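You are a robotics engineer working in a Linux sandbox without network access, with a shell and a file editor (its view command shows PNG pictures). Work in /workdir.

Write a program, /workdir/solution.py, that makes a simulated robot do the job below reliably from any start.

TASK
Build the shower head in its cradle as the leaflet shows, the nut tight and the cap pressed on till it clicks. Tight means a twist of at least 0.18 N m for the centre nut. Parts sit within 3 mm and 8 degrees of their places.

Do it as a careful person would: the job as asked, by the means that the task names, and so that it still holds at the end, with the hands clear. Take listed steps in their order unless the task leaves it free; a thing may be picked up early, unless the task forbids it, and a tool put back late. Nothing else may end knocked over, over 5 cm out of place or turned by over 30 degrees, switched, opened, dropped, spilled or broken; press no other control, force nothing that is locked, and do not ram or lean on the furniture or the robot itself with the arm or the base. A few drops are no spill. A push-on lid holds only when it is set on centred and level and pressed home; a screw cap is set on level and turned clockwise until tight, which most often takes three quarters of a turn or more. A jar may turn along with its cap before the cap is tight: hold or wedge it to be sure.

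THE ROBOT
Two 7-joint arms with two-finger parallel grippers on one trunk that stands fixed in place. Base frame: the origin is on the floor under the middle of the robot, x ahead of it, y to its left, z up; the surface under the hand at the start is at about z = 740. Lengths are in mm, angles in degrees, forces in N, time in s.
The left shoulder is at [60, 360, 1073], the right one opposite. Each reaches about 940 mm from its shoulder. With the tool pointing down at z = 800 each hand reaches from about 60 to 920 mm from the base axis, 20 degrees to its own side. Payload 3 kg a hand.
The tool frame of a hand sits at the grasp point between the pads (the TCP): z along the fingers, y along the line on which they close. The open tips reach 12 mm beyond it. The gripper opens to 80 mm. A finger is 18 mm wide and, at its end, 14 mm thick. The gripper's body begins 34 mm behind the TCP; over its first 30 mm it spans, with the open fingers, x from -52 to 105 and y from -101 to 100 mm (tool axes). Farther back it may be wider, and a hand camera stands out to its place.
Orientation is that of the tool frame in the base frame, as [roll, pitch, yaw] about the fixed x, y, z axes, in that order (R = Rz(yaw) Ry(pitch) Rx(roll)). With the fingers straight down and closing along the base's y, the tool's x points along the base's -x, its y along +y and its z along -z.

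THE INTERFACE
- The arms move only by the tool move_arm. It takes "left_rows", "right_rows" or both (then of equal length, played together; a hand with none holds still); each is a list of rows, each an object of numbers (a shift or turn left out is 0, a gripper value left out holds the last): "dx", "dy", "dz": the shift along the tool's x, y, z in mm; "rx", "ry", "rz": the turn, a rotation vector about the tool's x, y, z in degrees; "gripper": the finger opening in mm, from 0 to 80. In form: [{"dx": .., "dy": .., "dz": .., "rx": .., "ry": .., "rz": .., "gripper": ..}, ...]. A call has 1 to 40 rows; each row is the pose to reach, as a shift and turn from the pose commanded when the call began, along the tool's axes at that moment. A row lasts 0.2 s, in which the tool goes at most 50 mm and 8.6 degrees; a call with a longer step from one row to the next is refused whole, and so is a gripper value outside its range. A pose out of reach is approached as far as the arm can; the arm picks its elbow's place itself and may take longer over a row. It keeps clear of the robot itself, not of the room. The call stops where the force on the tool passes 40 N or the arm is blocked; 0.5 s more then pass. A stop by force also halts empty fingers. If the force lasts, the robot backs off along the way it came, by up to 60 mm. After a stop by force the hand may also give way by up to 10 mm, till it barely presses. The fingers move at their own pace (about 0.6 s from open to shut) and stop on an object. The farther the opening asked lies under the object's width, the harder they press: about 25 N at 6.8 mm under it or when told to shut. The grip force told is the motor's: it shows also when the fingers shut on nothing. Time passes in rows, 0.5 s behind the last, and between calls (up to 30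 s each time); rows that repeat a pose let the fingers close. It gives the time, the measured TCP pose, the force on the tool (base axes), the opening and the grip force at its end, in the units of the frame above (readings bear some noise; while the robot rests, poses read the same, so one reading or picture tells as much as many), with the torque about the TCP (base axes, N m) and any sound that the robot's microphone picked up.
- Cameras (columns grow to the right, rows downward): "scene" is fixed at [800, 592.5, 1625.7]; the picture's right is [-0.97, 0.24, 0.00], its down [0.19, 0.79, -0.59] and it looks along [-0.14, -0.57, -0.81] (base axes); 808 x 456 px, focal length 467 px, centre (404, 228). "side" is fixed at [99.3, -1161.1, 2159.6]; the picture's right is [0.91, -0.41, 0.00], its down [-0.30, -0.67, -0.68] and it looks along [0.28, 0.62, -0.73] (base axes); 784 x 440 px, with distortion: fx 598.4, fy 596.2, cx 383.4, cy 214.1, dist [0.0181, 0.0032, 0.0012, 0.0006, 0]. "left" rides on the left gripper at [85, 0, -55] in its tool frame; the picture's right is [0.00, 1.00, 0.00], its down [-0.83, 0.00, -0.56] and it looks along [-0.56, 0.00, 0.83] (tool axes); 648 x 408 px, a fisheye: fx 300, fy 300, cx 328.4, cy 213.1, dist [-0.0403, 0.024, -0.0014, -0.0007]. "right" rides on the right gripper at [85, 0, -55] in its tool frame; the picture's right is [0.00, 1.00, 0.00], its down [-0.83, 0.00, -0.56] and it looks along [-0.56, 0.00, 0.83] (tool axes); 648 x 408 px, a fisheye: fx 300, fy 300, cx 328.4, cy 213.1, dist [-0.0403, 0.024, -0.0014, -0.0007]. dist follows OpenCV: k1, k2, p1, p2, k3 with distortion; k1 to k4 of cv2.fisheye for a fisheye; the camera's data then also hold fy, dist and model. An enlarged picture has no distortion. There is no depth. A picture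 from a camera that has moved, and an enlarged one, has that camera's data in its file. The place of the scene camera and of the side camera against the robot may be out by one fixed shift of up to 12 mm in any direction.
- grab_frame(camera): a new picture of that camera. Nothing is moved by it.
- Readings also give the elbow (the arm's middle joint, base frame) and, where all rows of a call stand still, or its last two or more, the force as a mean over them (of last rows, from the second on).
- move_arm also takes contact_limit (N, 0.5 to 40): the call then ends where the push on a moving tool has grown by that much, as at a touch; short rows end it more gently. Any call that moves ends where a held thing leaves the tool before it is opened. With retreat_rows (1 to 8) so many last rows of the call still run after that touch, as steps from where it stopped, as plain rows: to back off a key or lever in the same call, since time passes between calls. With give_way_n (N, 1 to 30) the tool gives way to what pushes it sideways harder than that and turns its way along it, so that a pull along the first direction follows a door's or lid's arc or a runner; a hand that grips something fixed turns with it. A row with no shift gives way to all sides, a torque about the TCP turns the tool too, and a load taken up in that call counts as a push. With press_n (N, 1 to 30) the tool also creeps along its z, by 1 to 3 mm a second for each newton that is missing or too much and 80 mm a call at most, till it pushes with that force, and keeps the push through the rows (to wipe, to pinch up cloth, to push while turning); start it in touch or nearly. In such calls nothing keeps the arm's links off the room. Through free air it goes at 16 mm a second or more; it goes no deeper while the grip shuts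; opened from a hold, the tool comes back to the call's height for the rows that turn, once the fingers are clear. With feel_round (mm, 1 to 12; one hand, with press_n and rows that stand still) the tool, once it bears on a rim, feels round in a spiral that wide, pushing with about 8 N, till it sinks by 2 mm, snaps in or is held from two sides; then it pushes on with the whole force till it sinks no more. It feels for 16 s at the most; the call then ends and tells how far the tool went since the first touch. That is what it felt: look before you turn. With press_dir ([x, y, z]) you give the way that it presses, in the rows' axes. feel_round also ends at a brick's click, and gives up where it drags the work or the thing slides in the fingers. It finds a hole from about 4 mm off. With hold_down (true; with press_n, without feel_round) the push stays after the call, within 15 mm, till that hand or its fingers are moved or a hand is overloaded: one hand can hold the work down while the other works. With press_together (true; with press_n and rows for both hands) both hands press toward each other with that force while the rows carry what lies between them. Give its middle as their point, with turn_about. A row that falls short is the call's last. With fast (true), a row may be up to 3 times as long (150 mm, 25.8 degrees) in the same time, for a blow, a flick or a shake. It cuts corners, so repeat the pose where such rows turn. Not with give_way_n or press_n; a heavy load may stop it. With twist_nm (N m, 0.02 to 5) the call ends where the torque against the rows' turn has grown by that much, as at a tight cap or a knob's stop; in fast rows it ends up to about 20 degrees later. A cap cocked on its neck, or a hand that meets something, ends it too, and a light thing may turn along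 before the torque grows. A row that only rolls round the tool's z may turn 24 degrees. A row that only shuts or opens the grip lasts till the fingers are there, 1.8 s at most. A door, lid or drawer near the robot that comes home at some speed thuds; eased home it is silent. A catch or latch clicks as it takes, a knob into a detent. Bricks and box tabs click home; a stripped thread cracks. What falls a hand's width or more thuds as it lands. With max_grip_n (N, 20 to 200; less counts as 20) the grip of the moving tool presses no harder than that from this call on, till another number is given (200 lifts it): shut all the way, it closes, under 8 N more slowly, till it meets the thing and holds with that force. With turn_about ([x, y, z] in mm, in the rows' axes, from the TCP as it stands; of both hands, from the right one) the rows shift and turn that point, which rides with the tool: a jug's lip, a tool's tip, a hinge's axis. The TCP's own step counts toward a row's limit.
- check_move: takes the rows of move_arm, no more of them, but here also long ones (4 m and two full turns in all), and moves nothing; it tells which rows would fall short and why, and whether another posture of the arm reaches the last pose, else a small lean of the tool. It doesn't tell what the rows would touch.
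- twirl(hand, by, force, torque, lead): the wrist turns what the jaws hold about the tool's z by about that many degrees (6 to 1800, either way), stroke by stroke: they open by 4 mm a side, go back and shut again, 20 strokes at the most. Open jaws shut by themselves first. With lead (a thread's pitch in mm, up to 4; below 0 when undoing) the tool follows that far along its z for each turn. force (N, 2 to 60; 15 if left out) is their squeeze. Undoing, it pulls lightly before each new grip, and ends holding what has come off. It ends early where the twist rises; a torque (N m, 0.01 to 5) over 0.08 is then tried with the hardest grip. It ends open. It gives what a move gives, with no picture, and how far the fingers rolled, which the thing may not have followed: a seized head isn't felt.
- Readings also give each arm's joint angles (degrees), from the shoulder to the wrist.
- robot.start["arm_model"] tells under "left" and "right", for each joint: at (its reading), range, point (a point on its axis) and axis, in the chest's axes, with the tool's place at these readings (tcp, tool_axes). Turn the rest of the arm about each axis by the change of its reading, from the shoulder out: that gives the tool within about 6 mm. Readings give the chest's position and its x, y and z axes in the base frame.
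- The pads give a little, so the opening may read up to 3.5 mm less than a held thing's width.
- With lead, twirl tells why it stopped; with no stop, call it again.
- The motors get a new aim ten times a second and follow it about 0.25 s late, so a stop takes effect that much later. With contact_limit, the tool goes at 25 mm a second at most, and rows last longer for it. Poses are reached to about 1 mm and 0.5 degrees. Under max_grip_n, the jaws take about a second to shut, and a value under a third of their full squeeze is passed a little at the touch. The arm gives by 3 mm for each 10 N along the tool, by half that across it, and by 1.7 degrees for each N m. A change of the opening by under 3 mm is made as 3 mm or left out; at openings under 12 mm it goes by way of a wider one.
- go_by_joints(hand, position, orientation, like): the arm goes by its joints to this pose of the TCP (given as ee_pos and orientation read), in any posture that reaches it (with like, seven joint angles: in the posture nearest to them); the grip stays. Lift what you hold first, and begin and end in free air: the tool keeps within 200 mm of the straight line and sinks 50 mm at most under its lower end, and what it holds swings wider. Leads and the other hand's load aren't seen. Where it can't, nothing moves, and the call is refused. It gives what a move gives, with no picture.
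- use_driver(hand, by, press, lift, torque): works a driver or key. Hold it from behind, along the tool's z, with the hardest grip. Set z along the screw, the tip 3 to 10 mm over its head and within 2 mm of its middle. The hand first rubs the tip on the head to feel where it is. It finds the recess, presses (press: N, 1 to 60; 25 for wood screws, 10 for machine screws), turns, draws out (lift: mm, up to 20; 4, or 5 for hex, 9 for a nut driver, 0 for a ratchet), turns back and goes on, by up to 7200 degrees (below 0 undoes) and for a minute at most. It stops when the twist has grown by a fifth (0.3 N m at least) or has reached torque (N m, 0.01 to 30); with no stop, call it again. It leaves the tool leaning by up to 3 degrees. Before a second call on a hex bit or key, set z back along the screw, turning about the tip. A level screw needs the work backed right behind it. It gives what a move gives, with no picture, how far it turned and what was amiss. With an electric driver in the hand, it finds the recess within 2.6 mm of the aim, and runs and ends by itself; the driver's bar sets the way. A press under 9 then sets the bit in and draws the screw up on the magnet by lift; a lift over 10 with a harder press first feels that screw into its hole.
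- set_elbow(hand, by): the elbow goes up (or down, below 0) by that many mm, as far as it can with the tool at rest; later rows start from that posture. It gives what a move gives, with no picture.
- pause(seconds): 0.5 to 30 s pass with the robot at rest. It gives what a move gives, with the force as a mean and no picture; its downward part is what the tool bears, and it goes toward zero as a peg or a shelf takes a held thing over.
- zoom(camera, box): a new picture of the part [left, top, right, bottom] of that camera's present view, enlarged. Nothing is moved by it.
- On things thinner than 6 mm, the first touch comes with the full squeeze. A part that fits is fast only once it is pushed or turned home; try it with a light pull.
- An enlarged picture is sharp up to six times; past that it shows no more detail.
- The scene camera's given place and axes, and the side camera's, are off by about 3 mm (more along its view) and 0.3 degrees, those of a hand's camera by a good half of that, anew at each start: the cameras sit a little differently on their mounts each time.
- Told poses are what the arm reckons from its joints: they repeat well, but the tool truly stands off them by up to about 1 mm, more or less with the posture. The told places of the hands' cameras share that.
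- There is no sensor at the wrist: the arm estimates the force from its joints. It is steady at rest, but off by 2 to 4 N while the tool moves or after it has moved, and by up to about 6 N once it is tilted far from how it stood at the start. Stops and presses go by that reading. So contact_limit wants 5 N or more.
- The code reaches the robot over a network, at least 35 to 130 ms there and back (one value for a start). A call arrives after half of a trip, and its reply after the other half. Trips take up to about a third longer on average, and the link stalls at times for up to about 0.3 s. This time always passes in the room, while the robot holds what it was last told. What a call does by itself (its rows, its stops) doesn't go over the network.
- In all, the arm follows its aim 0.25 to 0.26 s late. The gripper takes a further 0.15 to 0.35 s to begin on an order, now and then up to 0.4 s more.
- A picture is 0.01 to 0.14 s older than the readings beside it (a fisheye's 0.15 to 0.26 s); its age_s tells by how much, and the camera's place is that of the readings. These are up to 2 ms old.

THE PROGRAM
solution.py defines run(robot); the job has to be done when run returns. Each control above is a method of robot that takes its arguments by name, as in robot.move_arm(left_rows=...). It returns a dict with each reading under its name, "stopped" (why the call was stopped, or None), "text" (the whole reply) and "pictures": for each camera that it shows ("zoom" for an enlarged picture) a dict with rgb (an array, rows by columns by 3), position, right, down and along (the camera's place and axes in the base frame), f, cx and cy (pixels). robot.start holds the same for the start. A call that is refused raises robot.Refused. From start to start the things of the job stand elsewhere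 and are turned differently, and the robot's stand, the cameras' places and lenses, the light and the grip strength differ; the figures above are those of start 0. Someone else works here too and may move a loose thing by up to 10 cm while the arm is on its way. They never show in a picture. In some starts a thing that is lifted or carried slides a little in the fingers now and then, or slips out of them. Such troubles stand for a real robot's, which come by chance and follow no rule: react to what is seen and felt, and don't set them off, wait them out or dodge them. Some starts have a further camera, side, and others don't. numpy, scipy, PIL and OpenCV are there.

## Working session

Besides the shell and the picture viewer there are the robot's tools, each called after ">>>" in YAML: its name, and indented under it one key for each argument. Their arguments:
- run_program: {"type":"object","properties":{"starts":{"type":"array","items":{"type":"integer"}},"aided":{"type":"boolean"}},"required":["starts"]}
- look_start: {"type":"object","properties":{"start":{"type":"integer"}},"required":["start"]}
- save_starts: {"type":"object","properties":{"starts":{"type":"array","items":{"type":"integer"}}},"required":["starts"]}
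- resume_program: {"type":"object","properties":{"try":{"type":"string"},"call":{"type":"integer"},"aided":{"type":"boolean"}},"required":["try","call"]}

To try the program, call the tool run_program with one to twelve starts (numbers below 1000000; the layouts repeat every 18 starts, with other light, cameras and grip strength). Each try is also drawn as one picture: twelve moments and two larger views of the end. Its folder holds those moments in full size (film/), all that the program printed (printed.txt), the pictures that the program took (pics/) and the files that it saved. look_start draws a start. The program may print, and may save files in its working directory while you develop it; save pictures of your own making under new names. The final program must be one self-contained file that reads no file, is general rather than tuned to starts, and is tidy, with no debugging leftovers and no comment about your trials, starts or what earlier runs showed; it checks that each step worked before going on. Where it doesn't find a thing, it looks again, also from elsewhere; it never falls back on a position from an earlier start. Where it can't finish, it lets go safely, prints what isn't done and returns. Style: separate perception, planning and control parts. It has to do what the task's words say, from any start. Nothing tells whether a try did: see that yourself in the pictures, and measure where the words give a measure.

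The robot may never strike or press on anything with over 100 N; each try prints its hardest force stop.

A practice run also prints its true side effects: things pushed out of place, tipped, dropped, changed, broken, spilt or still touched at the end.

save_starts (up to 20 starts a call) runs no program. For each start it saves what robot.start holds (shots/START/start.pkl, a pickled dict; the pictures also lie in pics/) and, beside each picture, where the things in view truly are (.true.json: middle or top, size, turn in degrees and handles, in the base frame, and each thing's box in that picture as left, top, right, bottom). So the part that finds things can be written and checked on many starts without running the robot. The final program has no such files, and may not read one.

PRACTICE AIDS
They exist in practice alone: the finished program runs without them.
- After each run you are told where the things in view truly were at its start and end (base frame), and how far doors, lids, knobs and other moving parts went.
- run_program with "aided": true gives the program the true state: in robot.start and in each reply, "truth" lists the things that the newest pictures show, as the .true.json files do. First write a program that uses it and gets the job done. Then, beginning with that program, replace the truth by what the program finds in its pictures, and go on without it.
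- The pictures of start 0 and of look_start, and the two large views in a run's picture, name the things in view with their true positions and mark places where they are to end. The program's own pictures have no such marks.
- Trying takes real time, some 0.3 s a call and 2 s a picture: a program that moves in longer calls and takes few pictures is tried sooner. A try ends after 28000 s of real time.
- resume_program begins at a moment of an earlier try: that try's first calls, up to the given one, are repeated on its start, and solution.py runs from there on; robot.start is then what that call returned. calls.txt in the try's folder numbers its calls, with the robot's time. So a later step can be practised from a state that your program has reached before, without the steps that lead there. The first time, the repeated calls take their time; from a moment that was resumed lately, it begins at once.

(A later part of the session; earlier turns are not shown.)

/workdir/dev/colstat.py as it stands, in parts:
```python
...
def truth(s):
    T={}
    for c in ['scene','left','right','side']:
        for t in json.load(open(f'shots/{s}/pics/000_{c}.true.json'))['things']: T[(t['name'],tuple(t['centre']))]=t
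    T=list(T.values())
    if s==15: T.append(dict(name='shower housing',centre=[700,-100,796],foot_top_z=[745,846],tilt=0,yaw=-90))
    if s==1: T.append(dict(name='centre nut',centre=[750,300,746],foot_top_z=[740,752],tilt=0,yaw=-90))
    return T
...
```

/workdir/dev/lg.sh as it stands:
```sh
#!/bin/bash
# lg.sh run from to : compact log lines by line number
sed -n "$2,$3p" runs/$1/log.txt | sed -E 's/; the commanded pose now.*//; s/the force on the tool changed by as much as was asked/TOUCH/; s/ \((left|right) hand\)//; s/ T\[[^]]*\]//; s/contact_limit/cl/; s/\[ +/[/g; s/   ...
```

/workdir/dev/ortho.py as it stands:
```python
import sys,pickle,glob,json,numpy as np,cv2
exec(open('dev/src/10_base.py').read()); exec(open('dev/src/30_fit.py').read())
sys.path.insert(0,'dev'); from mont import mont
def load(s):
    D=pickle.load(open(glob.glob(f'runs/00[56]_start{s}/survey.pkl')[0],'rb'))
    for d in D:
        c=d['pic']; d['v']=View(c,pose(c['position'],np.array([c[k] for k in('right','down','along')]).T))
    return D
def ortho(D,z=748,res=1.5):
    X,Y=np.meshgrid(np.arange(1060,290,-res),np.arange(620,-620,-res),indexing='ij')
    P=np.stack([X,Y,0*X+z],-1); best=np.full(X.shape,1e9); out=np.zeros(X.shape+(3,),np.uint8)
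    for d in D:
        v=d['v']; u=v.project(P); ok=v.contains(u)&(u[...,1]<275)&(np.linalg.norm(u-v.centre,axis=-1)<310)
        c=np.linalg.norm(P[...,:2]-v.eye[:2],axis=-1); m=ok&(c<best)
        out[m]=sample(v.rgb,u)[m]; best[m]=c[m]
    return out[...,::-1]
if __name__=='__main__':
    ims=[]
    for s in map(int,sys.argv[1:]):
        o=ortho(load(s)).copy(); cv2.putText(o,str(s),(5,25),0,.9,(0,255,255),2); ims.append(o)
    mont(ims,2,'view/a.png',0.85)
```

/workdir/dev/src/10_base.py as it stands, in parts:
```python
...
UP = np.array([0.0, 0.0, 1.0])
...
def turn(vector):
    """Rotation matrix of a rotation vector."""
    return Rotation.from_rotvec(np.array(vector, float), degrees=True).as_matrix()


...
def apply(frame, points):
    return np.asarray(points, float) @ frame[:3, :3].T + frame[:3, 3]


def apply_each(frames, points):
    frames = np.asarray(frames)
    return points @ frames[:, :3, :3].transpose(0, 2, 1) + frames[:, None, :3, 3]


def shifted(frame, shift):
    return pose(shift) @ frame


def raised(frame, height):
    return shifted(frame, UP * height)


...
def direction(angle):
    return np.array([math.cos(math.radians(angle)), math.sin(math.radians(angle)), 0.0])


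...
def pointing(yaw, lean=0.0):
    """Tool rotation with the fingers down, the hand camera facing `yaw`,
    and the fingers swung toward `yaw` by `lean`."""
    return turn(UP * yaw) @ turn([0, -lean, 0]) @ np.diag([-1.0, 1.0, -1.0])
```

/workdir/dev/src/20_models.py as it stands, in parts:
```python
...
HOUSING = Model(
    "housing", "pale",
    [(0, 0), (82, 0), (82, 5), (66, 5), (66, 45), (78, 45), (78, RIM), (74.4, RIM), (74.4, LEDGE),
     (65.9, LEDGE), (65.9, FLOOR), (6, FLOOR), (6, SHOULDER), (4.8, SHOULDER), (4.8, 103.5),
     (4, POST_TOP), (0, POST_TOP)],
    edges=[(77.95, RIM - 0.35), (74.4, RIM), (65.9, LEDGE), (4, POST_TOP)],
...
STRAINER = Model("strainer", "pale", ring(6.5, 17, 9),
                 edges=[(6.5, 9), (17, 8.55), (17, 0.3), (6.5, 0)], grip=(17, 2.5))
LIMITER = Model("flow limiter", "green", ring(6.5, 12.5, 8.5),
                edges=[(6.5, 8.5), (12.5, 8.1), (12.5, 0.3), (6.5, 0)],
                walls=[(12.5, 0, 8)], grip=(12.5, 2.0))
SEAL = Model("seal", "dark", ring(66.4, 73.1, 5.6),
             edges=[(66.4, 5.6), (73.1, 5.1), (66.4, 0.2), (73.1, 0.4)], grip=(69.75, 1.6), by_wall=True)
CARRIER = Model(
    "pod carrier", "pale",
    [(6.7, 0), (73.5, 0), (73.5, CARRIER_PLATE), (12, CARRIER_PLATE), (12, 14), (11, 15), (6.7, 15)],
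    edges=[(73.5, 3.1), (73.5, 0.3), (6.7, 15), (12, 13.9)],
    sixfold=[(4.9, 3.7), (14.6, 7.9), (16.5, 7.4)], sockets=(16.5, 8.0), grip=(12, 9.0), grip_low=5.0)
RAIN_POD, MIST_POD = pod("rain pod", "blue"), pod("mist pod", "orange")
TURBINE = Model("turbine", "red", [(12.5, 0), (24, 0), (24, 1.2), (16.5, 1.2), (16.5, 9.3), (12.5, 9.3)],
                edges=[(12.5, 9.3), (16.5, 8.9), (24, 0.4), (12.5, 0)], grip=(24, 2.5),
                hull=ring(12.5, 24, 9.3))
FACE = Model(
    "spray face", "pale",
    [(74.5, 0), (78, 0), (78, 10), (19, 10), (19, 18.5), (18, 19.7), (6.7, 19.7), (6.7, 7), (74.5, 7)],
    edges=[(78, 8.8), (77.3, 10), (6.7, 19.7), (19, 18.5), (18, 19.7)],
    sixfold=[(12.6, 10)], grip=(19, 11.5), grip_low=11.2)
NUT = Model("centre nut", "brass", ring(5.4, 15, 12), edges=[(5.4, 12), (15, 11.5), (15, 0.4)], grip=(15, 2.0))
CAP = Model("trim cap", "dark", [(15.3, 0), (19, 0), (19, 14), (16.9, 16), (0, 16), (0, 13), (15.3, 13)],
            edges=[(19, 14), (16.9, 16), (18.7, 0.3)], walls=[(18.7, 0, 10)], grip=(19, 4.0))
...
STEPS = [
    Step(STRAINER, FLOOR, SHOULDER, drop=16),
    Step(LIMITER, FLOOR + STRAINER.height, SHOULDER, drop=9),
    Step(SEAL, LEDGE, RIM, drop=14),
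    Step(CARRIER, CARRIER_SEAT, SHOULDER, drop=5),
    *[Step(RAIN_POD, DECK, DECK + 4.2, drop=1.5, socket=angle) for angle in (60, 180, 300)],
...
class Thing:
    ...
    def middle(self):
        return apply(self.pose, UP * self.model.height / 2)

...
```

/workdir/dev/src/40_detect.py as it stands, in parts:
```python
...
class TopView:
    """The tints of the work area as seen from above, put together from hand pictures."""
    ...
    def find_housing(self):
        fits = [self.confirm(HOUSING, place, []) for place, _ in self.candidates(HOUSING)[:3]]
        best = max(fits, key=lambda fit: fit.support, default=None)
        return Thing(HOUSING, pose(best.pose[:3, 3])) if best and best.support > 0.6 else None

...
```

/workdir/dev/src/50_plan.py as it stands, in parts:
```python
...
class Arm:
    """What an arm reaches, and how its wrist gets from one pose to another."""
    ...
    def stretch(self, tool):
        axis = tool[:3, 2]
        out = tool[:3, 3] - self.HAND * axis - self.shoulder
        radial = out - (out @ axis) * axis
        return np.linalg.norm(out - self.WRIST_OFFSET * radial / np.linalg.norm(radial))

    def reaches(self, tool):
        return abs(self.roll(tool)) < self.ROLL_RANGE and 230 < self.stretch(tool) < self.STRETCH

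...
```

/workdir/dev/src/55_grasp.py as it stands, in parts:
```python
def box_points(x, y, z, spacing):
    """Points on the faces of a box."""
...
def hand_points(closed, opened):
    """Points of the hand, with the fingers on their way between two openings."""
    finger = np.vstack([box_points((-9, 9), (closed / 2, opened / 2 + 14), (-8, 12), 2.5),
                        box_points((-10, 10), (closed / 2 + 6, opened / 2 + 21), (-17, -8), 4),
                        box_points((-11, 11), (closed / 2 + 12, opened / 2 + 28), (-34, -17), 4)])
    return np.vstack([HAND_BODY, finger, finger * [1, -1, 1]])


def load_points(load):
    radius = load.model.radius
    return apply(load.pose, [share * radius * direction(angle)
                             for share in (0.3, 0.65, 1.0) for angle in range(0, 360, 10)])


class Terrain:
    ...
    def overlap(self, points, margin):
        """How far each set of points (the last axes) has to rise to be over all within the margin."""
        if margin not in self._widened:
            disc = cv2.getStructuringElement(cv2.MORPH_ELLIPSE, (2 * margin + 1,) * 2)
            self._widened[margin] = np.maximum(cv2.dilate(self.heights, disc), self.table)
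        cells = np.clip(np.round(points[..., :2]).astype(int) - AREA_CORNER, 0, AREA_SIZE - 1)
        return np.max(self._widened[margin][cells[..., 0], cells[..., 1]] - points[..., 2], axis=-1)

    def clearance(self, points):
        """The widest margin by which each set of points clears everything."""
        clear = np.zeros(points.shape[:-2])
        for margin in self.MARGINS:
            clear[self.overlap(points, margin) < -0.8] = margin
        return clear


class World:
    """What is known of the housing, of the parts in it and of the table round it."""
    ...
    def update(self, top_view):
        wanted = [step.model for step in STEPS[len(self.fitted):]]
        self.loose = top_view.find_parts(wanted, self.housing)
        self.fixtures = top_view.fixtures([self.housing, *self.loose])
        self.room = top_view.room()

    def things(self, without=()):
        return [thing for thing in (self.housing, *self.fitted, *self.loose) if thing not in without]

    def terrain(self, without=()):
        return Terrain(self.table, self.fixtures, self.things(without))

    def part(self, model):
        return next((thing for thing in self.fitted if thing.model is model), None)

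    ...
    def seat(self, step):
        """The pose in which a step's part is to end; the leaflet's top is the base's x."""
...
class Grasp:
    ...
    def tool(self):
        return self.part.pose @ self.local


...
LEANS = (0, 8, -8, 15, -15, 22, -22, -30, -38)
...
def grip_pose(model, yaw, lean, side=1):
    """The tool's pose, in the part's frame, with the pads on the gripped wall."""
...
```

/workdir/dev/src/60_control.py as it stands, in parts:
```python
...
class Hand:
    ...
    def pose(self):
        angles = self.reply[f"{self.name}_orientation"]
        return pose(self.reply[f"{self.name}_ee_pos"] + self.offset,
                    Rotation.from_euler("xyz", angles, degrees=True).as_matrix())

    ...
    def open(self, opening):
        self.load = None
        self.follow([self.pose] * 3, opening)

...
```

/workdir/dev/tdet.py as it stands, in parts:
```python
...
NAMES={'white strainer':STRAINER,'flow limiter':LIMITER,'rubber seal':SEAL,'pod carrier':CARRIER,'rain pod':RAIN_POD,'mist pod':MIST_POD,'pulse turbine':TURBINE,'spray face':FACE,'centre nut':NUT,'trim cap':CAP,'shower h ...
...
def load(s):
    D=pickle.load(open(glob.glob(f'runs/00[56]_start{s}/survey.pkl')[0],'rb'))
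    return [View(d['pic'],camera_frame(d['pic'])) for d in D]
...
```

```bash
cd /workdir; dev/lg.sh 019_start10 158 170 230; dev/lg.sh 019_start10 207 216 230; dev/lg.sh 019_start10 351 360 230; head -30 dev/tdet.py
```

```text
<< choose grasp(flow limiter@[866. -32. 740.71] tilt 0.0 yaw 0.0 R yaw 174 lean -38 open 35 cost 29.5)
>> take grasp(flow limiter@[866. -32. 740.71] tilt 0.0 yaw 0.0 R yaw 174 lean -38 open 35 cost 29.5) flow limiter [call 121]
#122 t=198.6 L n=16 g= -> [397.2, 399.8, 1018.9] [-179.7, 0.3, 180.0] F[-0.5, 1.4, -1.1] w=79.8 gf=0.1 
#123 t=205.8 R n=31 g=35.0 -> [818.5, -66.6, 834.3] [179.8, -34.4, -22.2] F[-1.0, 1.9, 0.1] w=34.7 gf=0.0 
#124 t=207.8 R n=7 g=35.0 -> [861.3, -31.7, 816.6] [-179.7, -37.9, -6.4] F[-0.8, 2.1, 0.5] w=34.7 gf=0.0 
 fit53 #125 flow limiter [866.84 -30.38 741.56] tilt 0.1 yaw 0.0 sup 0.98 n 155 (moved [0.84 1.62 0.86])
#126 t=209.3 R n=3 g= -> [861.8, -30.3, 785.4] [179.9, -38.0, -5.7] F[-2.4, 3.8, -0.9] w=34.7 gf=0.0 
#127 t=210.9 R n=9 g= {'cl': 7.0} -> [862.6, -27.0, 777.1] [-179.8, -38.1, -6.3] F[-1.5, 1.6, -0.4] w=34.7 gf=0.1 the right forearm leant on something, up to 21 N | stops so far: 1 | stopped in row 5: the arm was blocked (forearm 
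!! TROUBLE in take: the fingers met something over the flow limiter
>> let_go [call 127]
#128 t=213.3 R n=9 g= -> [862.5, -27.8, 900.6] [-179.8, -38.1, -6.3] F[-1.0, 2.0, -2.5] w=34.7 gf=0.1 stops so far: 1
>> inspect flow limiter [call 128]
#129 t=218.1 R n=17 g=80.0 -> [669.9, -100.5, 915.2] [179.8, -0.1, -5.1] F[2.0, 1.5, -1.5] w=80.0 gf=0.1 stops so far: 1
<< choose grasp(flow limiter@[866. -32. 740.71] tilt 0.0 yaw 0.0 R yaw 174 lean -38 open 35 cost 29.5)
>> take grasp(flow limiter@[866. -32. 740.71] tilt 0.0 yaw 0.0 R yaw 174 lean -38 open 35 cost 29.5) flow limiter [call 159]
#160 t=266.6 R n=31 g=35.0 -> [818.5, -67.6, 834.1] [179.9, -34.2, -22.4] F[-2.4, 3.0, -1.1] w=35.4 gf=0.1 stops so far: 1
#161 t=268.6 R n=7 g=35.0 -> [861.5, -31.2, 816.2] [-179.7, -38.1, -6.2] F[-2.2, 1.2, 1.0] w=35.4 gf=0.1 stops so far: 1
 fit71 #162 flow limiter [866.61 -30.54 741.68] tilt 0.1 yaw 0.0 sup 0.98 n 155 (moved [0.61 1.46 0.97])
#163 t=270.1 R n=3 g= -> [861.6, -30.3, 785.6] [179.8, -37.8, -5.9] F[-0.5, 1.6, 0.1] w=35.4 gf=0.0 stops so far: 1
#164 t=272.0 R n=9 g= {'cl': 7.0} -> [863.9, -24.7, 777.6] [-179.4, -38.5, -6.2] F[-1.5, 1.9, -1.2] w=35.4 gf=0.0 the right forearm leant on something, up to 42 N | hardest press of base, trunk or arm so far: 39 N | stops so far: 
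!! TROUBLE in take: the fingers met something over the flow limiter
>> let_go [call 164]
#165 t=274.4 R n=9 g= -> [864.5, -26.0, 900.1] [-179.4, -38.5, -6.3] F[-1.1, 2.4, -1.7] w=35.4 gf=0.0 the right forearm leant on something, up to 6 N | hardest press of base, trunk or arm so far: 39 N | stops so far: 2
<< choose grasp(flow limiter@[866. -30. 740.71] tilt 0.0 yaw 0.0 R yaw 180 lean -38 open 35 cost 29.6)
>> take grasp(flow limiter@[866. -30. 740.71] tilt 0.0 yaw 0.0 R yaw 180 lean -38 open 35 cost 29.6) flow limiter [call 270]
#271 t=449.1 R n=30 g=35.0 -> [802.8, -76.4, 839.4] [179.7, -32.8, -22.6] F[-0.9, 1.6, -0.4] w=34.5 gf=0.1 hardest press of base, trunk or arm so far: 42 N | stops so far: 4
#272 t=451.3 R n=8 g=35.0 -> [861.4, -30.2, 816.4] [179.9, -37.9, 0.2] F[-1.1, 2.5, -2.5] w=34.5 gf=0.1 hardest press of base, trunk or arm so far: 42 N | stops so far: 4
 fit125 #273 flow limiter [866.97 -30.54 741.46] tilt 0.1 yaw 0.0 sup 0.99 n 155 (moved [0.97 -0.54 0.75])
#274 t=452.8 R n=3 g= -> [861.5, -29.1, 795.5] [179.9, -37.9, 0.2] F[-3.1, 3.0, -1.3] w=34.5 gf=0.1 the right forearm leant on something, up to 13 N | hardest press of base, trunk or arm so far: 42 N | stops so far: 5 | stopped in
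!! TROUBLE in take: the right hand was stopped: stopped in row 3: the arm was blocked; the commanded pose is now the measured one
>> let_go [call 274]
#275 t=454.8 R n=7 g= -> [861.3, -29.5, 900.0] [179.9, -37.8, 0.2] F[0.7, 2.0, -3.5] w=34.5 gf=0.1 the right forearm leant on something, up to 5 N | hardest press of base, trunk or arm so far: 42 N | stops so far: 5
>> inspect flow limiter [call 275]
import sys,time,glob,pickle,json
for f in sorted(glob.glob('dev/src/[1-4]*.py')): exec(open(f).read())
src=open('dev/colstat.py').read(); exec(src[src.index('def truth'):src.index('def feat')])
np.set_printoptions(precision=1,suppress=True,linewidth=170)
NAMES={'white strainer':STRAINER,'flow limiter':LIMITER,'rubber seal':SEAL,'pod carrier':CARRIER,'rain pod':RAIN_POD,'mist pod':MIST_POD,'pulse turbine':TURBINE,'spray face':FACE,'centre nut':NUT,'trim cap':CAP,'shower housing':HOUSING}
W=[STRAINER,LIMITER,SEAL,CARRIER]+[RAIN_POD]*3+[MIST_POD]*3+[TURBINE,FACE,NUT,CAP]
COL=np.array([(90,60,30),(255,255,255),(0,0,0),(0,255,0),(255,120,0),(0,0,255),(0,200,200),(0,130,255),(110,150,190)],float)
def load(s):
    D=pickle.load(open(glob.glob(f'runs/00[56]_start{s}/survey.pkl')[0],'rb'))
    return [View(d['pic'],camera_frame(d['pic'])) for d in D]
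def paint(tv,h=7):
    sh,seen=tv.layer(h); im=(np.stack(list(sh.values()),-1)@COL*seen[...,None]).astype(np.uint8); return im
if __name__=='__main__':
  ims=[]
  for s in map(int,sys.argv[1:]):
    t0=time.time(); tv=TopView(load(s),740); H=tv.find_housing(); th=tv.find_parts(W,H); out=[]; sc=[]
    for t in truth(s):
        m=NAMES.get(t['name'])
        if not m: continue
        c=[x for x in th+[H] if x.model is m]; d=[np.linalg.norm(x.middle[:2]-t['centre'][:2]) for x in c]
        if not c or min(d)>6: out.append('%s %s'%(m.name,'MISSING' if not c else 'off %.0f'%min(d)))
        elif m.large:
            x=c[0]; e=(x.middle[2]-t['centre'][2] if m is not HOUSING else 0,tilt_of(x.pose)-t['tilt'],wrap(yaw_of(x.pose)-t['yaw']-90,60) if m.sixfold else 0)
            if abs(e[0])>6 or abs(e[1])>2 or abs(e[2])>3: out.append('%s %s'%(m.name,np.array(e)))
    low=sorted((round(x.score,2),x.model.name) for x in th if not x.model.large)[:2]
    print(s,'%.1fs'%(time.time()-t0),out,low)
    im=paint(tv); b=tv.bulk([H]+[x for x in th if x.model.large]); im[b]=im[b]*.5+[60,0,60]
    for x in th+[H]: cv2.circle(im,tuple(int(v) for v in ((x.middle[:2]-tv.CORNER)/2)[::-1]),int(x.model.radius/2+3),(255,0,255),1)
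    ims.append(im[::-1,::-1].copy())
  sys.path.insert(0,'dev'); from mont import mont; mont(ims[:4],2,'view/a.png',1)
```

```bash
cd /workdir; sed -n 1,25p dev/colstat.py; python3 - <<'E'
import pickle,json,glob
st=pickle.load(open('shots/1/start.pkl','rb'))
print(st.keys()); print(json.dumps(st['arm_model']['left'])); print(st['left_joint angles'],st['left_elbow'])
for s in sorted(glob.glob('shots/*/start.pkl')):
    st=pickle.load(open(s,'rb')); print(s,st['chest position'],st['arm_model']['left']['point'][0],st['arm_model']['right']['point'][0])
E
```

```text
exec(open('dev/ortho.py').read().split("if __name__")[0])
np.set_printoptions(precision=2,suppress=True,linewidth=170)
def truth(s):
    T={}
    for c in ['scene','left','right','side']:
        for t in json.load(open(f'shots/{s}/pics/000_{c}.true.json'))['things']: T[(t['name'],tuple(t['centre']))]=t
    T=list(T.values())
    if s==15: T.append(dict(name='shower housing',centre=[700,-100,796],foot_top_z=[745,846],tilt=0,yaw=-90))
    if s==1: T.append(dict(name='centre nut',centre=[750,300,746],foot_top_z=[740,752],tilt=0,yaw=-90))
    return T
def feat(rgb):
    l=np.log(rgb.astype(np.float32)+6)
    return np.stack([l.mean(-1),l[...,0]-l[...,1],l[...,2]-l[...,1]],-1)
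if __name__=='__main__':
  RAD={'white strainer':(11,0),'flow limiter':(9.5,0),'rubber seal':(70,0),'pod carrier':(68,-11),'rain pod':(5,0),'mist pod':(5,0),'pulse turbine':(15,0),'spray face':(68,-10),'centre nut':(10,0),'trim cap':(8,0),'shower housing':(40,-57)}
  S={}
  a=np.linspace(0,6.28,24); U=np.c_[np.cos(a),np.sin(a),0*a]
  for s in range(18):
    T=truth(s)
    for d in load(s):
        v=d['v']; F=feat(cv2.GaussianBlur(v.rgb,(0,0),.7)); tab=np.median(F[30:270,130:520].reshape(-1,3),0)
        S.setdefault('TABLEabs',[]).append(tab)
        h=[t for t in T if t['name']=='shower housing'][0]['centre']
        for t in T+[dict(name='wood',centre=[h[0]-65,h[1]+195+36,0],foot_top_z=[0,750])]:
            r,dz=RAD.get(t['name'],(2,0)); c=np.array([*t['centre'][:2],t['foot_top_z'][1]+dz])
dict_keys(['stopped', 'text', 't', 'left_ee_pos', 'left_orientation', 'left_wrist_force', 'left_wrist_torque', 'left_gripper_width', 'left_grasp_force', 'left_joint angles', 'left_elbow', 'right_ee_pos', 'right_orientation', 'right_wrist_force', 'right_wrist_torque', 'right_gripper_width', 'right_grasp_force', 'right_joint angles', 'right_elbow', 'chest position', 'chest axes', 'pictures', 'arm_model'])
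{"at": [1.89, -11.43, 4.66, 126.47, 1.0, 64.97, 6.05], "range": [[-164.0, 164.0], [-99.0, 99.0], [-164.0, 164.0], [6.0, 174.0], [-164.0, 164.0], [-33.0, 179.0], [-209.0, 119.0]], "point": [[60.0, 360.0, 0.0], [60.0, 360.0, 0.0], [-2.6, 362.1, 309.7], [77.7, 352.7, 326.0], [458.2, 311.1, 238.0], [458.2, 311.1, 238.0], [545.7, 301.9, 131.0]], "axis": [[0.0, 0.0, -1.0], [0.033, 0.9995, 0.0], [0.1981, -0.0065, -0.9802], [0.1124, 0.9935, 0.0161], [-0.9008, 0.095, 0.4237], [0.105, 0.9945, 0.0002], [0.0007, -0.0003, 1.0]], "slides": [false, false, false, false, false, false, false], "tcp": [545.6, 301.9, 31.0], "tool_axes": [[-1.0, -0.0004, 0.0007], [-0.0004, 1.0, 0.0003], [-0.0007, 0.0003, -1.0]]}
[1.9, -11.4, 4.7, 126.5, 1.0, 65.0, 6.1] [77.9, 352.9, 1399.0]
shots/0/start.pkl [0.1, 0.1, 1073.1] [60.0, 360.0, 0.0] [60.0, -360.0, 0.0]
shots/1/start.pkl [0.1, 0.0, 1073.1] [60.0, 360.0, 0.0] [60.0, -360.0, 0.0]
shots/10/start.pkl [0.0, 0.1, 1073.0] [60.0, 360.0, 0.0] [60.0, -360.0, 0.0]
shots/1013/start.pkl [-0.2, -0.1, 1073.1] [60.0, 360.0, 0.0] [60.0, -360.0, 0.0]
shots/11/start.pkl [-0.0, -0.0, 1072.9] [60.0, 360.0, 0.0] [60.0, -360.0, 0.0]
shots/12/start.pkl [0.1, 0.1, 1073.0] [60.0, 360.0, 0.0] [60.0, -360.0, 0.0]
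shots/13/start.pkl [-0.2, 0.0, 1073.1] [60.0, 360.0, 0.0] [60.0, -360.0, 0.0]
shots/14/start.pkl [-0.1, -0.2, 1072.9] [60.0, 360.0, 0.0] [60.0, -360.0, 0.0]
shots/15/start.pkl [0.1, -0.1, 1073.1] [60.0, 360.0, 0.0] [60.0, -360.0, 0.0]
shots/16/start.pkl [0.1, 0.3, 1073.1] [60.0, 360.0, 0.0] [60.0, -360.0, 0.0]
shots/17/start.pkl [0.1, -0.1, 1073.1] [60.0, 360.0, 0.0] [60.0, -360.0, 0.0]
shots/18/start.pkl [0.0, -0.0, 1073.1] [60.0, 360.0, 0.0] [60.0, -360.0, 0.0]
shots/2/start.pkl [-0.1, 0.1, 1073.0] [60.0, 360.0, 0.0] [60.0, -360.0, 0.0]
shots/20032/start.pkl [-0.0, 0.1, 1073.0] [60.0, 360.0, 0.0] [60.0, -360.0, 0.0]
shots/3/start.pkl [-0.0, -0.1, 1073.0] [60.0, 360.0, 0.0] [60.0, -360.0, 0.0]
shots/300051/start.pkl [-0.2, 0.1, 1073.0] [60.0, 360.0, 0.0] [60.0, -360.0, 0.0]
shots/37/start.pkl [0.1, 0.0, 1073.0] [60.0, 360.0, 0.0] [60.0, -360.0, 0.0]
shots/4/start.pkl [0.2, 0.0, 1072.7] [60.0, 360.0, 0.0] [60.0, -360.0, 0.0]
shots/400070/start.pkl [-0.0, -0.1, 1072.9] [60.0, 360.0, 0.0] [60.0, -360.0, 0.0]
shots/5/start.pkl [-0.0, 0.1, 1072.8] [60.0, 360.0, 0.0] [60.0, -360.0, 0.0]
shots/555/start.pkl [0.2, -0.1, 1073.0] [60.0, 360.0, 0.0] [60.0, -360.0, 0.0]
shots/56/start.pkl [0.1, 0.1, 1073.1] [60.0, 360.0, 0.0] [60.0, -360.0, 0.0]
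shots/6/start.pkl [0.1, -0.1, 1073.0] [60.0, 360.0, 0.0] [60.0, -360.0, 0.0]
shots/7/start.pkl [-0.0, -0.1, 1073.2] [60.0, 360.0, 0.0] [60.0, -360.0, 0.0]
shots/75/start.pkl [-0.0, -0.2, 1073.2] [60.0, 360.0, 0.0] [60.0, -360.0, 0.0]
shots/7777/start.pkl [0.1, -0.1, 1072.9] [60.0, 360.0, 0.0] [60.0, -360.0, 0.0]
shots/8/start.pkl [-0.0, 0.0, 1073.0] [60.0, 360.0, 0.0] [60.0, -360.0, 0.0]
shots/9/start.pkl [0.1, -0.0, 1073.1] [60.0, 360.0, 0.0] [60.0, -360.0, 0.0]
shots/94/start.pkl [0.1, -0.1, 1072.9] [60.0, 360.0, 0.0] [60.0, -360.0, 0.0]
shots/999989/start.pkl [0.0, 0.1, 1073.1] [60.0, 360.0, 0.0] [60.0, -360.0, 0.0]
```

```bash
cd /workdir; cat > dev/mkworlds.py <<'E'
exec(open('dev/tdet.py').read().split("if __name__")[0].replace('[1-4]','[1-5]'))
out={}
for s in range(18):
    tv=TopView(load(s),740); H=tv.find_housing(); H.pose[2,3]=740; w=World(H); w.update(tv)
    T=truth(s); things=[]
    for t in T:
        m=NAMES.get(t['name'])
        if not m: continue
        if m is HOUSING: hp=pose([*t['centre'][:2],740]); continue
        c=[x for x in w.loose if x.model is m and np.linalg.norm(x.middle[:2]-t['centre'][:2])<8]
        if m.large and c: p=c[0].pose
        else: p=pose([*t['centre'][:2],740 if not m.large else t['foot_top_z'][0]])
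        if not any(n==m.name and np.linalg.norm((p-q)[:3,3])<8 for n,q in things): things.append((m.name,p))
    out[s]=dict(h=hp,things=things,fix=w.fixtures,room=w.room)
    print(s,hp[:2,3],len(things),[(n[:6],*map(int,p[:2,3])) for n,p in things if p[0,3]>hp[0,3]+60 or p[0,3]>820])
pickle.dump(out,open('dev/worlds.pkl','wb'))
E
python3 dev/mkworlds.py
```

```text
0 [650.   0.] 14 [('pod ca', 771, 180), ('mist p', 799, -56), ('mist p', 854, -237), ('trim c', 734, 359)]
1 [650.   0.] 14 [('flow l', 862, 55), ('pod ca', 750, 292), ('rain p', 784, 8), ('turbin', 889, -362), ('spray ', 761, -264), ('centre', 750, 300)]
2 [650.  50.] 14 [('mist p', 799, 35), ('mist p', 732, -63), ('turbin', 802, -60), ('trim c', 760, 338)]
3 [650.   0.] 14 [('strain', 819, -40), ('pod ca', 764, 191), ('mist p', 833, -386), ('centre', 760, 334)]
4 [ 650. -100.] 14 [('pod ca', 764, 95), ('rain p', 812, -67), ('turbin', 742, -482), ('spray ', 819, -435), ('trim c', 760, -13)]
5 [650.   0.] 14 [('pod ca', 777, 182), ('mist p', 852, -37), ('turbin', 776, -87), ('spray ', 827, -366), ('centre', 770, 346)]
6 [ 650. -100.] 14 [('strain', 819, -71), ('flow l', 774, -150), ('pod ca', 763, 95), ('turbin', 932, -351), ('spray ', 748, -470)]
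7 [650.   0.] 14 [('flow l', 791, -48), ('pod ca', 763, 193), ('spray ', 755, -469), ('trim c', 837, 405)]
8 [650. 100.] 14 [('pod ca', 761, 293), ('mist p', 721, -222), ('turbin', 839, -264)]
9 [650. -50.] 14 [('pod ca', 773, 184), ('mist p', 740, -406), ('spray ', 774, -267)]
10 [ 650. -100.] 14 [('flow l', 867, -30), ('pod ca', 751, 144), ('rain p', 730, -469), ('mist p', 807, -459), ('mist p', 893, -469), ('turbin', 924, -332), ('spray ', 781, -331)]
11 [650.   0.] 14 [('pod ca', 763, 193), ('spray ', 757, -271), ('trim c', 844, 317)]
12 [750.   0.] 14 [('pod ca', 867, 191), ('rain p', 880, -48), ('spray ', 911, -304), ('centre', 838, 430)]
13 [650.  50.] 14 [('strain', 782, 20), ('pod ca', 761, 246), ('mist p', 821, -64), ('mist p', 802, 96), ('spray ', 859, -307)]
14 [650. 100.] 14 [('pod ca', 766, 296), ('spray ', 794, -155), ('trim c', 814, 460)]
15 [ 700. -100.] 14 [('strain', 845, -405), ('mist p', 825, -127), ('spray ', 843, -486), ('centre', 820, -38), ('trim c', 818, 280)]
16 [700. -50.] 14 [('flow l', 858, 29), ('pod ca', 827, 177), ('mist p', 831, -55), ('rain p', 793, -172)]
17 [700. -50.] 14 [('flow l', 830, -23), ('pod ca', 810, 123), ('spray ', 866, -375)]
```

```bash
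cd /workdir; cat > dev/wl.py <<'E'
import sys,time,glob,pickle,json
for f in sorted(glob.glob('dev/src/[1-5]*.py')): exec(open(f).read())
np.set_printoptions(precision=1,suppress=True,linewidth=170)
MODELS={m.name:m for m in (STRAINER,LIMITER,SEAL,CARRIER,RAIN_POD,MIST_POD,TURBINE,FACE,NUT,CAP)}
WORLDS=pickle.load(open('dev/worlds.pkl','rb'))
ARMS=[Arm(np.array([60,360,1073.])),Arm(np.array([60,-360,1073.]))]
def world(s):
    d=WORLDS[s]; w=World(Thing(HOUSING,d['h'].copy())); w.fixtures=d['fix']; w.room=d['room']; w.loose=[Thing(MODELS[n],p.copy()) for n,p in d['things']]; return w
E
cat > dev/search.py <<'E'
exec(open('dev/wl.py').read())
HAND_BODY = np.vstack([
    box_points((-22, 22), (-102, 102), (-75, -34), 6), box_points((-32, 32), (-102, 102), (-125, -75), 9),
    box_points((-52, -22), (-18, 18), (-82, -42), 7), box_points((74, 116), (-17, 17), (-86, -46), 7),
    box_points((30, 74), (-6, 6), (-96, -70), 7), box_points((-55, 55), (-60, 60), (-250, -110), 20)])
def arm_gap(arm,tool,H):
    axis=tool[:3,2]; p=tool[:3,3]-207*axis; out=p-arm.shoulder; r=out-(out@axis)*axis; r/=np.linalg.norm(r); W=p-88*r
    u=arm.shoulder-W; u/=np.linalg.norm(u); a=np.cross(axis,r)
    P=np.array([W+t*u for t in range(0,300,30)]+[W+60*a,W-60*a])
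    return np.linalg.norm(P-(H.pose[:3,3]+30*UP),axis=1).min()-165
Arm.STRETCH=712
def search(s,name,xy):
    w=world(s); m=MODELS[name]; part=min((t for t in w.loose if t.model is m),key=lambda t:np.linalg.norm(t.pose[:2,3]-xy))
    k=[st.model for st in STEPS].index(m); k+=2*(m in(RAIN_POD,MIST_POD))
    for st in STEPS[:k]:
        w.fitted.append(Thing(st.model,w.seat(st)))
    w.loose=[t for t in w.loose if t is part or t.model in [st.model for st in STEPS[k+1:]]]
    T=w.terrain([part]); pts=hand_points(m.width,m.width+8); res=[]
    for arm in ARMS:
      for side in (0,6,-6,12,-12,18,-18,24,-24):
        for lean in range(-45,46,5):
          for off in (0,5,-5):
            tools=[]
            for yaw in range(0,360,5):
                g=grip_pose(m,yaw,lean); g=g@pose([off,0,8],turn([side,0,0]))@pose([0,0,-8])
                low=apply(g,pts)[:,2].min()
                t=raised(part.pose@g,max(0,1.2-low) if low>-4 else 0)
                if arm.reaches(t) and arm_gap(arm,t,w.housing)>0: tools.append((yaw,t))
            if tools:
                c=T.clearance(apply_each([t for _,t in tools],pts))
                res+=[(abs(side),abs(off),abs(lean),-cc,'LR'[int(arm.side<0)],yaw,lean,side,off,int(arm.stretch(t))) for (yaw,t),cc in zip(tools,c) if cc]
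    print(s,name,xy,len(res))
    for key in sorted({r[:2] for r in res})[:7]:
        rr=sorted([r for r in res if r[:2]==key],key=lambda r:(r[3],r[2])); print('   ',key,len(rr),'clear',-rr[0][3],rr[0][4:])
if __name__=='__main__':
  for a in [(1,'rain pod',(784,8)),(12,'rain pod',(880,-48)),(15,'mist pod',(825,-127)),(6,'turbine',(932,-351)),(10,'flow limiter',(867,-30)),(10,'turbine',(924,-332)),(15,'centre nut',(820,-38)),(16,'mist pod',(831,-55)),(17,'flow limiter',(830,-23)),(13,'strainer',(782,20))]: search(*a)
E
time python3 dev/search.py
```

```text
1 rain pod (784, 8) 518
    (0, 5) 1 clear 2.0 ('R', 220, -10, 0, 5, 703)
    (6, 0) 2 clear 3.0 ('L', 150, -5, -6, 0, 709)
    (6, 5) 16 clear 5.0 ('L', 225, 0, -6, 5, 706)
    (12, 0) 23 clear 12.0 ('L', 30, -10, 12, 0, 711)
    (12, 5) 55 clear 12.0 ('L', 30, -10, 12, 5, 708)
    (18, 0) 50 clear 12.0 ('L', 30, -15, 18, 0, 707)
    (18, 5) 117 clear 12.0 ('L', 190, 5, -18, 5, 710)
12 rain pod (880, -48) 0
15 mist pod (825, -127) 177
    (6, 5) 1 clear 2.0 ('R', 130, 5, 6, 5, 709)
    (12, 0) 6 clear 3.0 ('R', 310, -15, -12, 0, 704)
    (12, 5) 21 clear 8.0 ('R', 125, 20, 12, 5, 708)
    (18, 0) 17 clear 8.0 ('R', 130, 25, 18, 0, 704)
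    (18, 5) 41 clear 12.0 ('R', 130, 25, 18, 5, 706)
    (24, 0) 30 clear 12.0 ('R', 140, 25, 24, 0, 706)
    (24, 5) 61 clear 12.0 ('R', 135, 25, 24, 5, 699)
6 turbine (932, -351) 1
    (12, 5) 1 clear 2.0 ('R', 190, -45, 12, 5, 703)
10 flow limiter (867, -30) 0
10 turbine (924, -332) 281
    (0, 0) 22 clear 12.0 ('R', 160, -30, 0, 0, 709)
    (0, 5) 60 clear 12.0 ('R', 170, -25, 0, -5, 710)
    (6, 0) 68 clear 12.0 ('R', 160, -25, 6, 0, 711)
    (6, 5) 57 clear 12.0 ('R', 150, -30, 6, 5, 710)
    (12, 5) 74 clear 12.0 ('R', 130, -30, 12, 5, 710)
15 centre nut (820, -38) 0
16 mist pod (831, -55) 4
    (24, 5) 4 clear 3.0 ('R', 135, 20, 24, 5, 711)
17 flow limiter (830, -23) 0
13 strainer (782, 20) 25
    (0, 0) 2 clear 3.0 ('L', 345, 5, 0, 0, 702)
    (0, 5) 1 clear 2.0 ('L', 140, -5, 0, 5, 707)
    (6, 0) 11 clear 5.0 ('L', 355, 0, 6, 0, 711)
    (6, 5) 9 clear 5.0 ('L', 0, 0, 6, 5, 705)
    (12, 5) 2 clear 3.0 ('R', 125, 20, 12, -5, 708)
real	1m29.109s
user	1m28.832s
sys	0m0.261s
```

```bash
cd /workdir; cat > dev/search2.py <<'E'
exec(open('dev/search.py').read().split("def search")[0])
Arm.STRETCH=710
def setup(s,name,xy):
    w=world(s); m=MODELS[name]; part=min((t for t in w.loose if t.model is m),key=lambda t:np.linalg.norm(t.pose[:2,3]-xy))
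    k=[st.model for st in STEPS].index(m); k+=2*(m in(RAIN_POD,MIST_POD))
    for st in STEPS[:k]: w.fitted.append(Thing(st.model,w.seat(st)))
    w.loose=[t for t in w.loose if t is part or t.model in [st.model for st in STEPS[k+1:]]]
    return w,part
def graspable(w,part,T):
    m=part.model; pts=hand_points(m.width,m.width+8); best=0
    for arm in ARMS:
        tools=[part.pose@grip_pose(m,yaw,lean) for lean in LEANS for yaw in range(0,360,10)]
        tools=[t for t in tools if arm.reaches(t) and arm_gap(arm,t,w.housing)>0]
        if tools: best=max(best,T.clearance(apply_each(tools,pts)).max())
    return best
def search(s,name,xy):
    w,part=setup(s,name,xy); m=part.model; T=w.terrain([part]); c0=part.pose[:3,3]; print(s,name,xy)
    for a in range(0,360,30):
        d=direction(a); need=None
        for k in range(20,130,20):
            p=Thing(m,shifted(part.pose,d*k))
            if T.overlap(load_points(p)+UP,3)>0: break
            if graspable(w,p,T)>=5: need=k; break
        if not need: continue
        res=[]
        for op in (0,80):
          pts=hand_points(op,op)
          for side in (0,12,-12,24,-24,34,-34):
            for lean in (-40,-30,-20,-10,0,10,20):
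              for yaw in range(0,360,10):
                R=pointing(yaw,lean)@turn([side,0,0]); P=pts@R.T; low=P[:,2].min(); 
                if pts[P[:,2].argmin(),2]<0: continue
                P[:,2]+=2-low; band=P[(P[:,2]<9)&(pts[:,2]>-8)]
                if op and side==0: band=band[(band@R)[:,1]>0]
                mid=band.mean(0)*[1,1,0]; P-=mid
                n=np.cross(UP,d); u,v=P@d,P@n; inside=(P[:,2]<m.height+1)&(np.abs(v)<m.radius)
                adv=np.where(inside,u+np.sqrt(np.maximum(m.radius**2-v**2,0)),-99); i=adv.argmax()
                if P[i,2]>12.5 or abs(v[i])>0.3*m.radius: continue
                org=c0-d*(adv[i]+4); tool=pose(org-mid+UP*(2-low),R); end=shifted(tool,d*34)
                for arm in ARMS:
                    if all(arm.reaches(t) and arm_gap(arm,t,w.housing)>0 for t in(tool,end)):
                        c=T.clearance(np.array([P+org,P+org+17*d,P+org+34*d])).min()
                        if c: res.append((-c,abs(side)+abs(lean),'LR'[int(arm.side<0)],op,yaw,lean,side,int(arm.stretch(tool))))
        print('   dir',a,'need',need,len(res),sorted(res)[:2])
if __name__=='__main__':
  for a in [(1,'rain pod',(784,8)),(12,'rain pod',(880,-48)),(15,'mist pod',(825,-127)),(6,'turbine',(932,-351)),(10,'flow limiter',(867,-30)),(15,'centre nut',(820,-38)),(16,'mist pod',(831,-55)),(17,'flow limiter',(830,-23)),(13,'strainer',(782,20))]: search(*a)
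E
time python3 dev/search2.py
```

```text
1 rain pod (784, 8)
   dir 0 need 20 0 []
   dir 30 need 20 0 []
   dir 60 need 20 2 [(np.float64(-8.0), 44, 'R', 80, 150, 10, 34, 679), (np.float64(-3.0), 44, 'R', 80, 330, -10, -34, 679)]
   dir 90 need 40 2 [(np.float64(-3.0), 34, 'R', 80, 170, 0, 34, 686), (np.float64(-3.0), 34, 'R', 80, 180, 0, 34, 695)]
   dir 120 need 40 4 [(np.float64(-8.0), 10, 'R', 80, 210, -10, 0, 707), (np.float64(-5.0), 34, 'R', 80, 160, 0, 34, 694)]
   dir 150 need 40 1 [(np.float64(-2.0), 34, 'R', 80, 160, 0, 34, 706)]
   dir 240 need 60 7 [(np.float64(-8.0), 24, 'L', 80, 200, 0, -24, 705), (np.float64(-5.0), 24, 'L', 80, 210, 0, -24, 702)]
   dir 270 need 60 8 [(np.float64(-8.0), 24, 'L', 80, 210, 0, -24, 687), (np.float64(-5.0), 22, 'L', 0, 220, 10, -12, 692)]
   dir 300 need 20 6 [(np.float64(-12.0), 44, 'L', 80, 20, -10, 34, 683), (np.float64(-12.0), 44, 'L', 80, 30, -10, 34, 673)]
   dir 330 need 20 2 [(np.float64(-8.0), 44, 'L', 80, 30, -10, 34, 665), (np.float64(-2.0), 44, 'L', 80, 20, -10, 34, 674)]
12 rain pod (880, -48)
   dir 210 need 100 0 []
   dir 240 need 80 0 []
   dir 270 need 80 0 []
15 mist pod (825, -127)
   dir 0 need 40 0 []
   dir 240 need 40 0 []
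   dir 270 need 40 0 []
   dir 300 need 40 0 []
   dir 330 need 20 0 []
6 turbine (932, -351)
   dir 150 need 60 0 []
   dir 180 need 40 0 []
   dir 210 need 40 0 []
   dir 240 need 40 0 []
   dir 270 need 60 0 []
10 flow limiter (867, -30)
   dir 90 need 40 0 []
   dir 120 need 40 0 []
   dir 150 need 20 0 []
   dir 180 need 40 0 []
   dir 210 need 40 0 []
   dir 240 need 60 0 []
   dir 270 need 120 0 []
15 centre nut (820, -38)
   dir 90 need 60 0 []
   dir 120 need 60 0 []
   dir 150 need 80 0 []
16 mist pod (831, -55)
   dir 90 need 100 1 [(np.float64(-3.0), 34, 'R', 80, 150, 0, 34, 695)]
   dir 120 need 100 0 []
   dir 240 need 80 0 []
   dir 270 need 60 0 []
   dir 300 need 40 0 []
17 flow limiter (830, -23)
   dir 240 need 120 0 []
   dir 270 need 100 0 []
13 strainer (782, 20)
   dir 120 need 40 5 [(np.float64(-12.0), 44, 'R', 80, 320, -10, -34, 699), (np.float64(-12.0), 44, 'R', 80, 330, -10, -34, 707)]
   dir 180 need 20 0 []
   dir 210 need 40 0 []
   dir 240 need 40 0 []
   dir 270 need 40 2 [(np.float64(-5.0), 44, 'L', 80, 20, -10, 34, 689), (np.float64(-3.0), 34, 'R', 80, 150, 0, 34, 702)]
   dir 300 need 20 2 [(np.float64(-2.0), 34, 'R', 0, 330, -10, -24, 695), (np.float64(-2.0), 44, 'R', 80, 330, -10, -34, 701)]
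   dir 330 need 20 1 [(np.float64(-2.0), 44, 'R', 80, 330, -10, -34, 687)]
real	0m44.915s
user	0m44.637s
sys	0m0.268s
```

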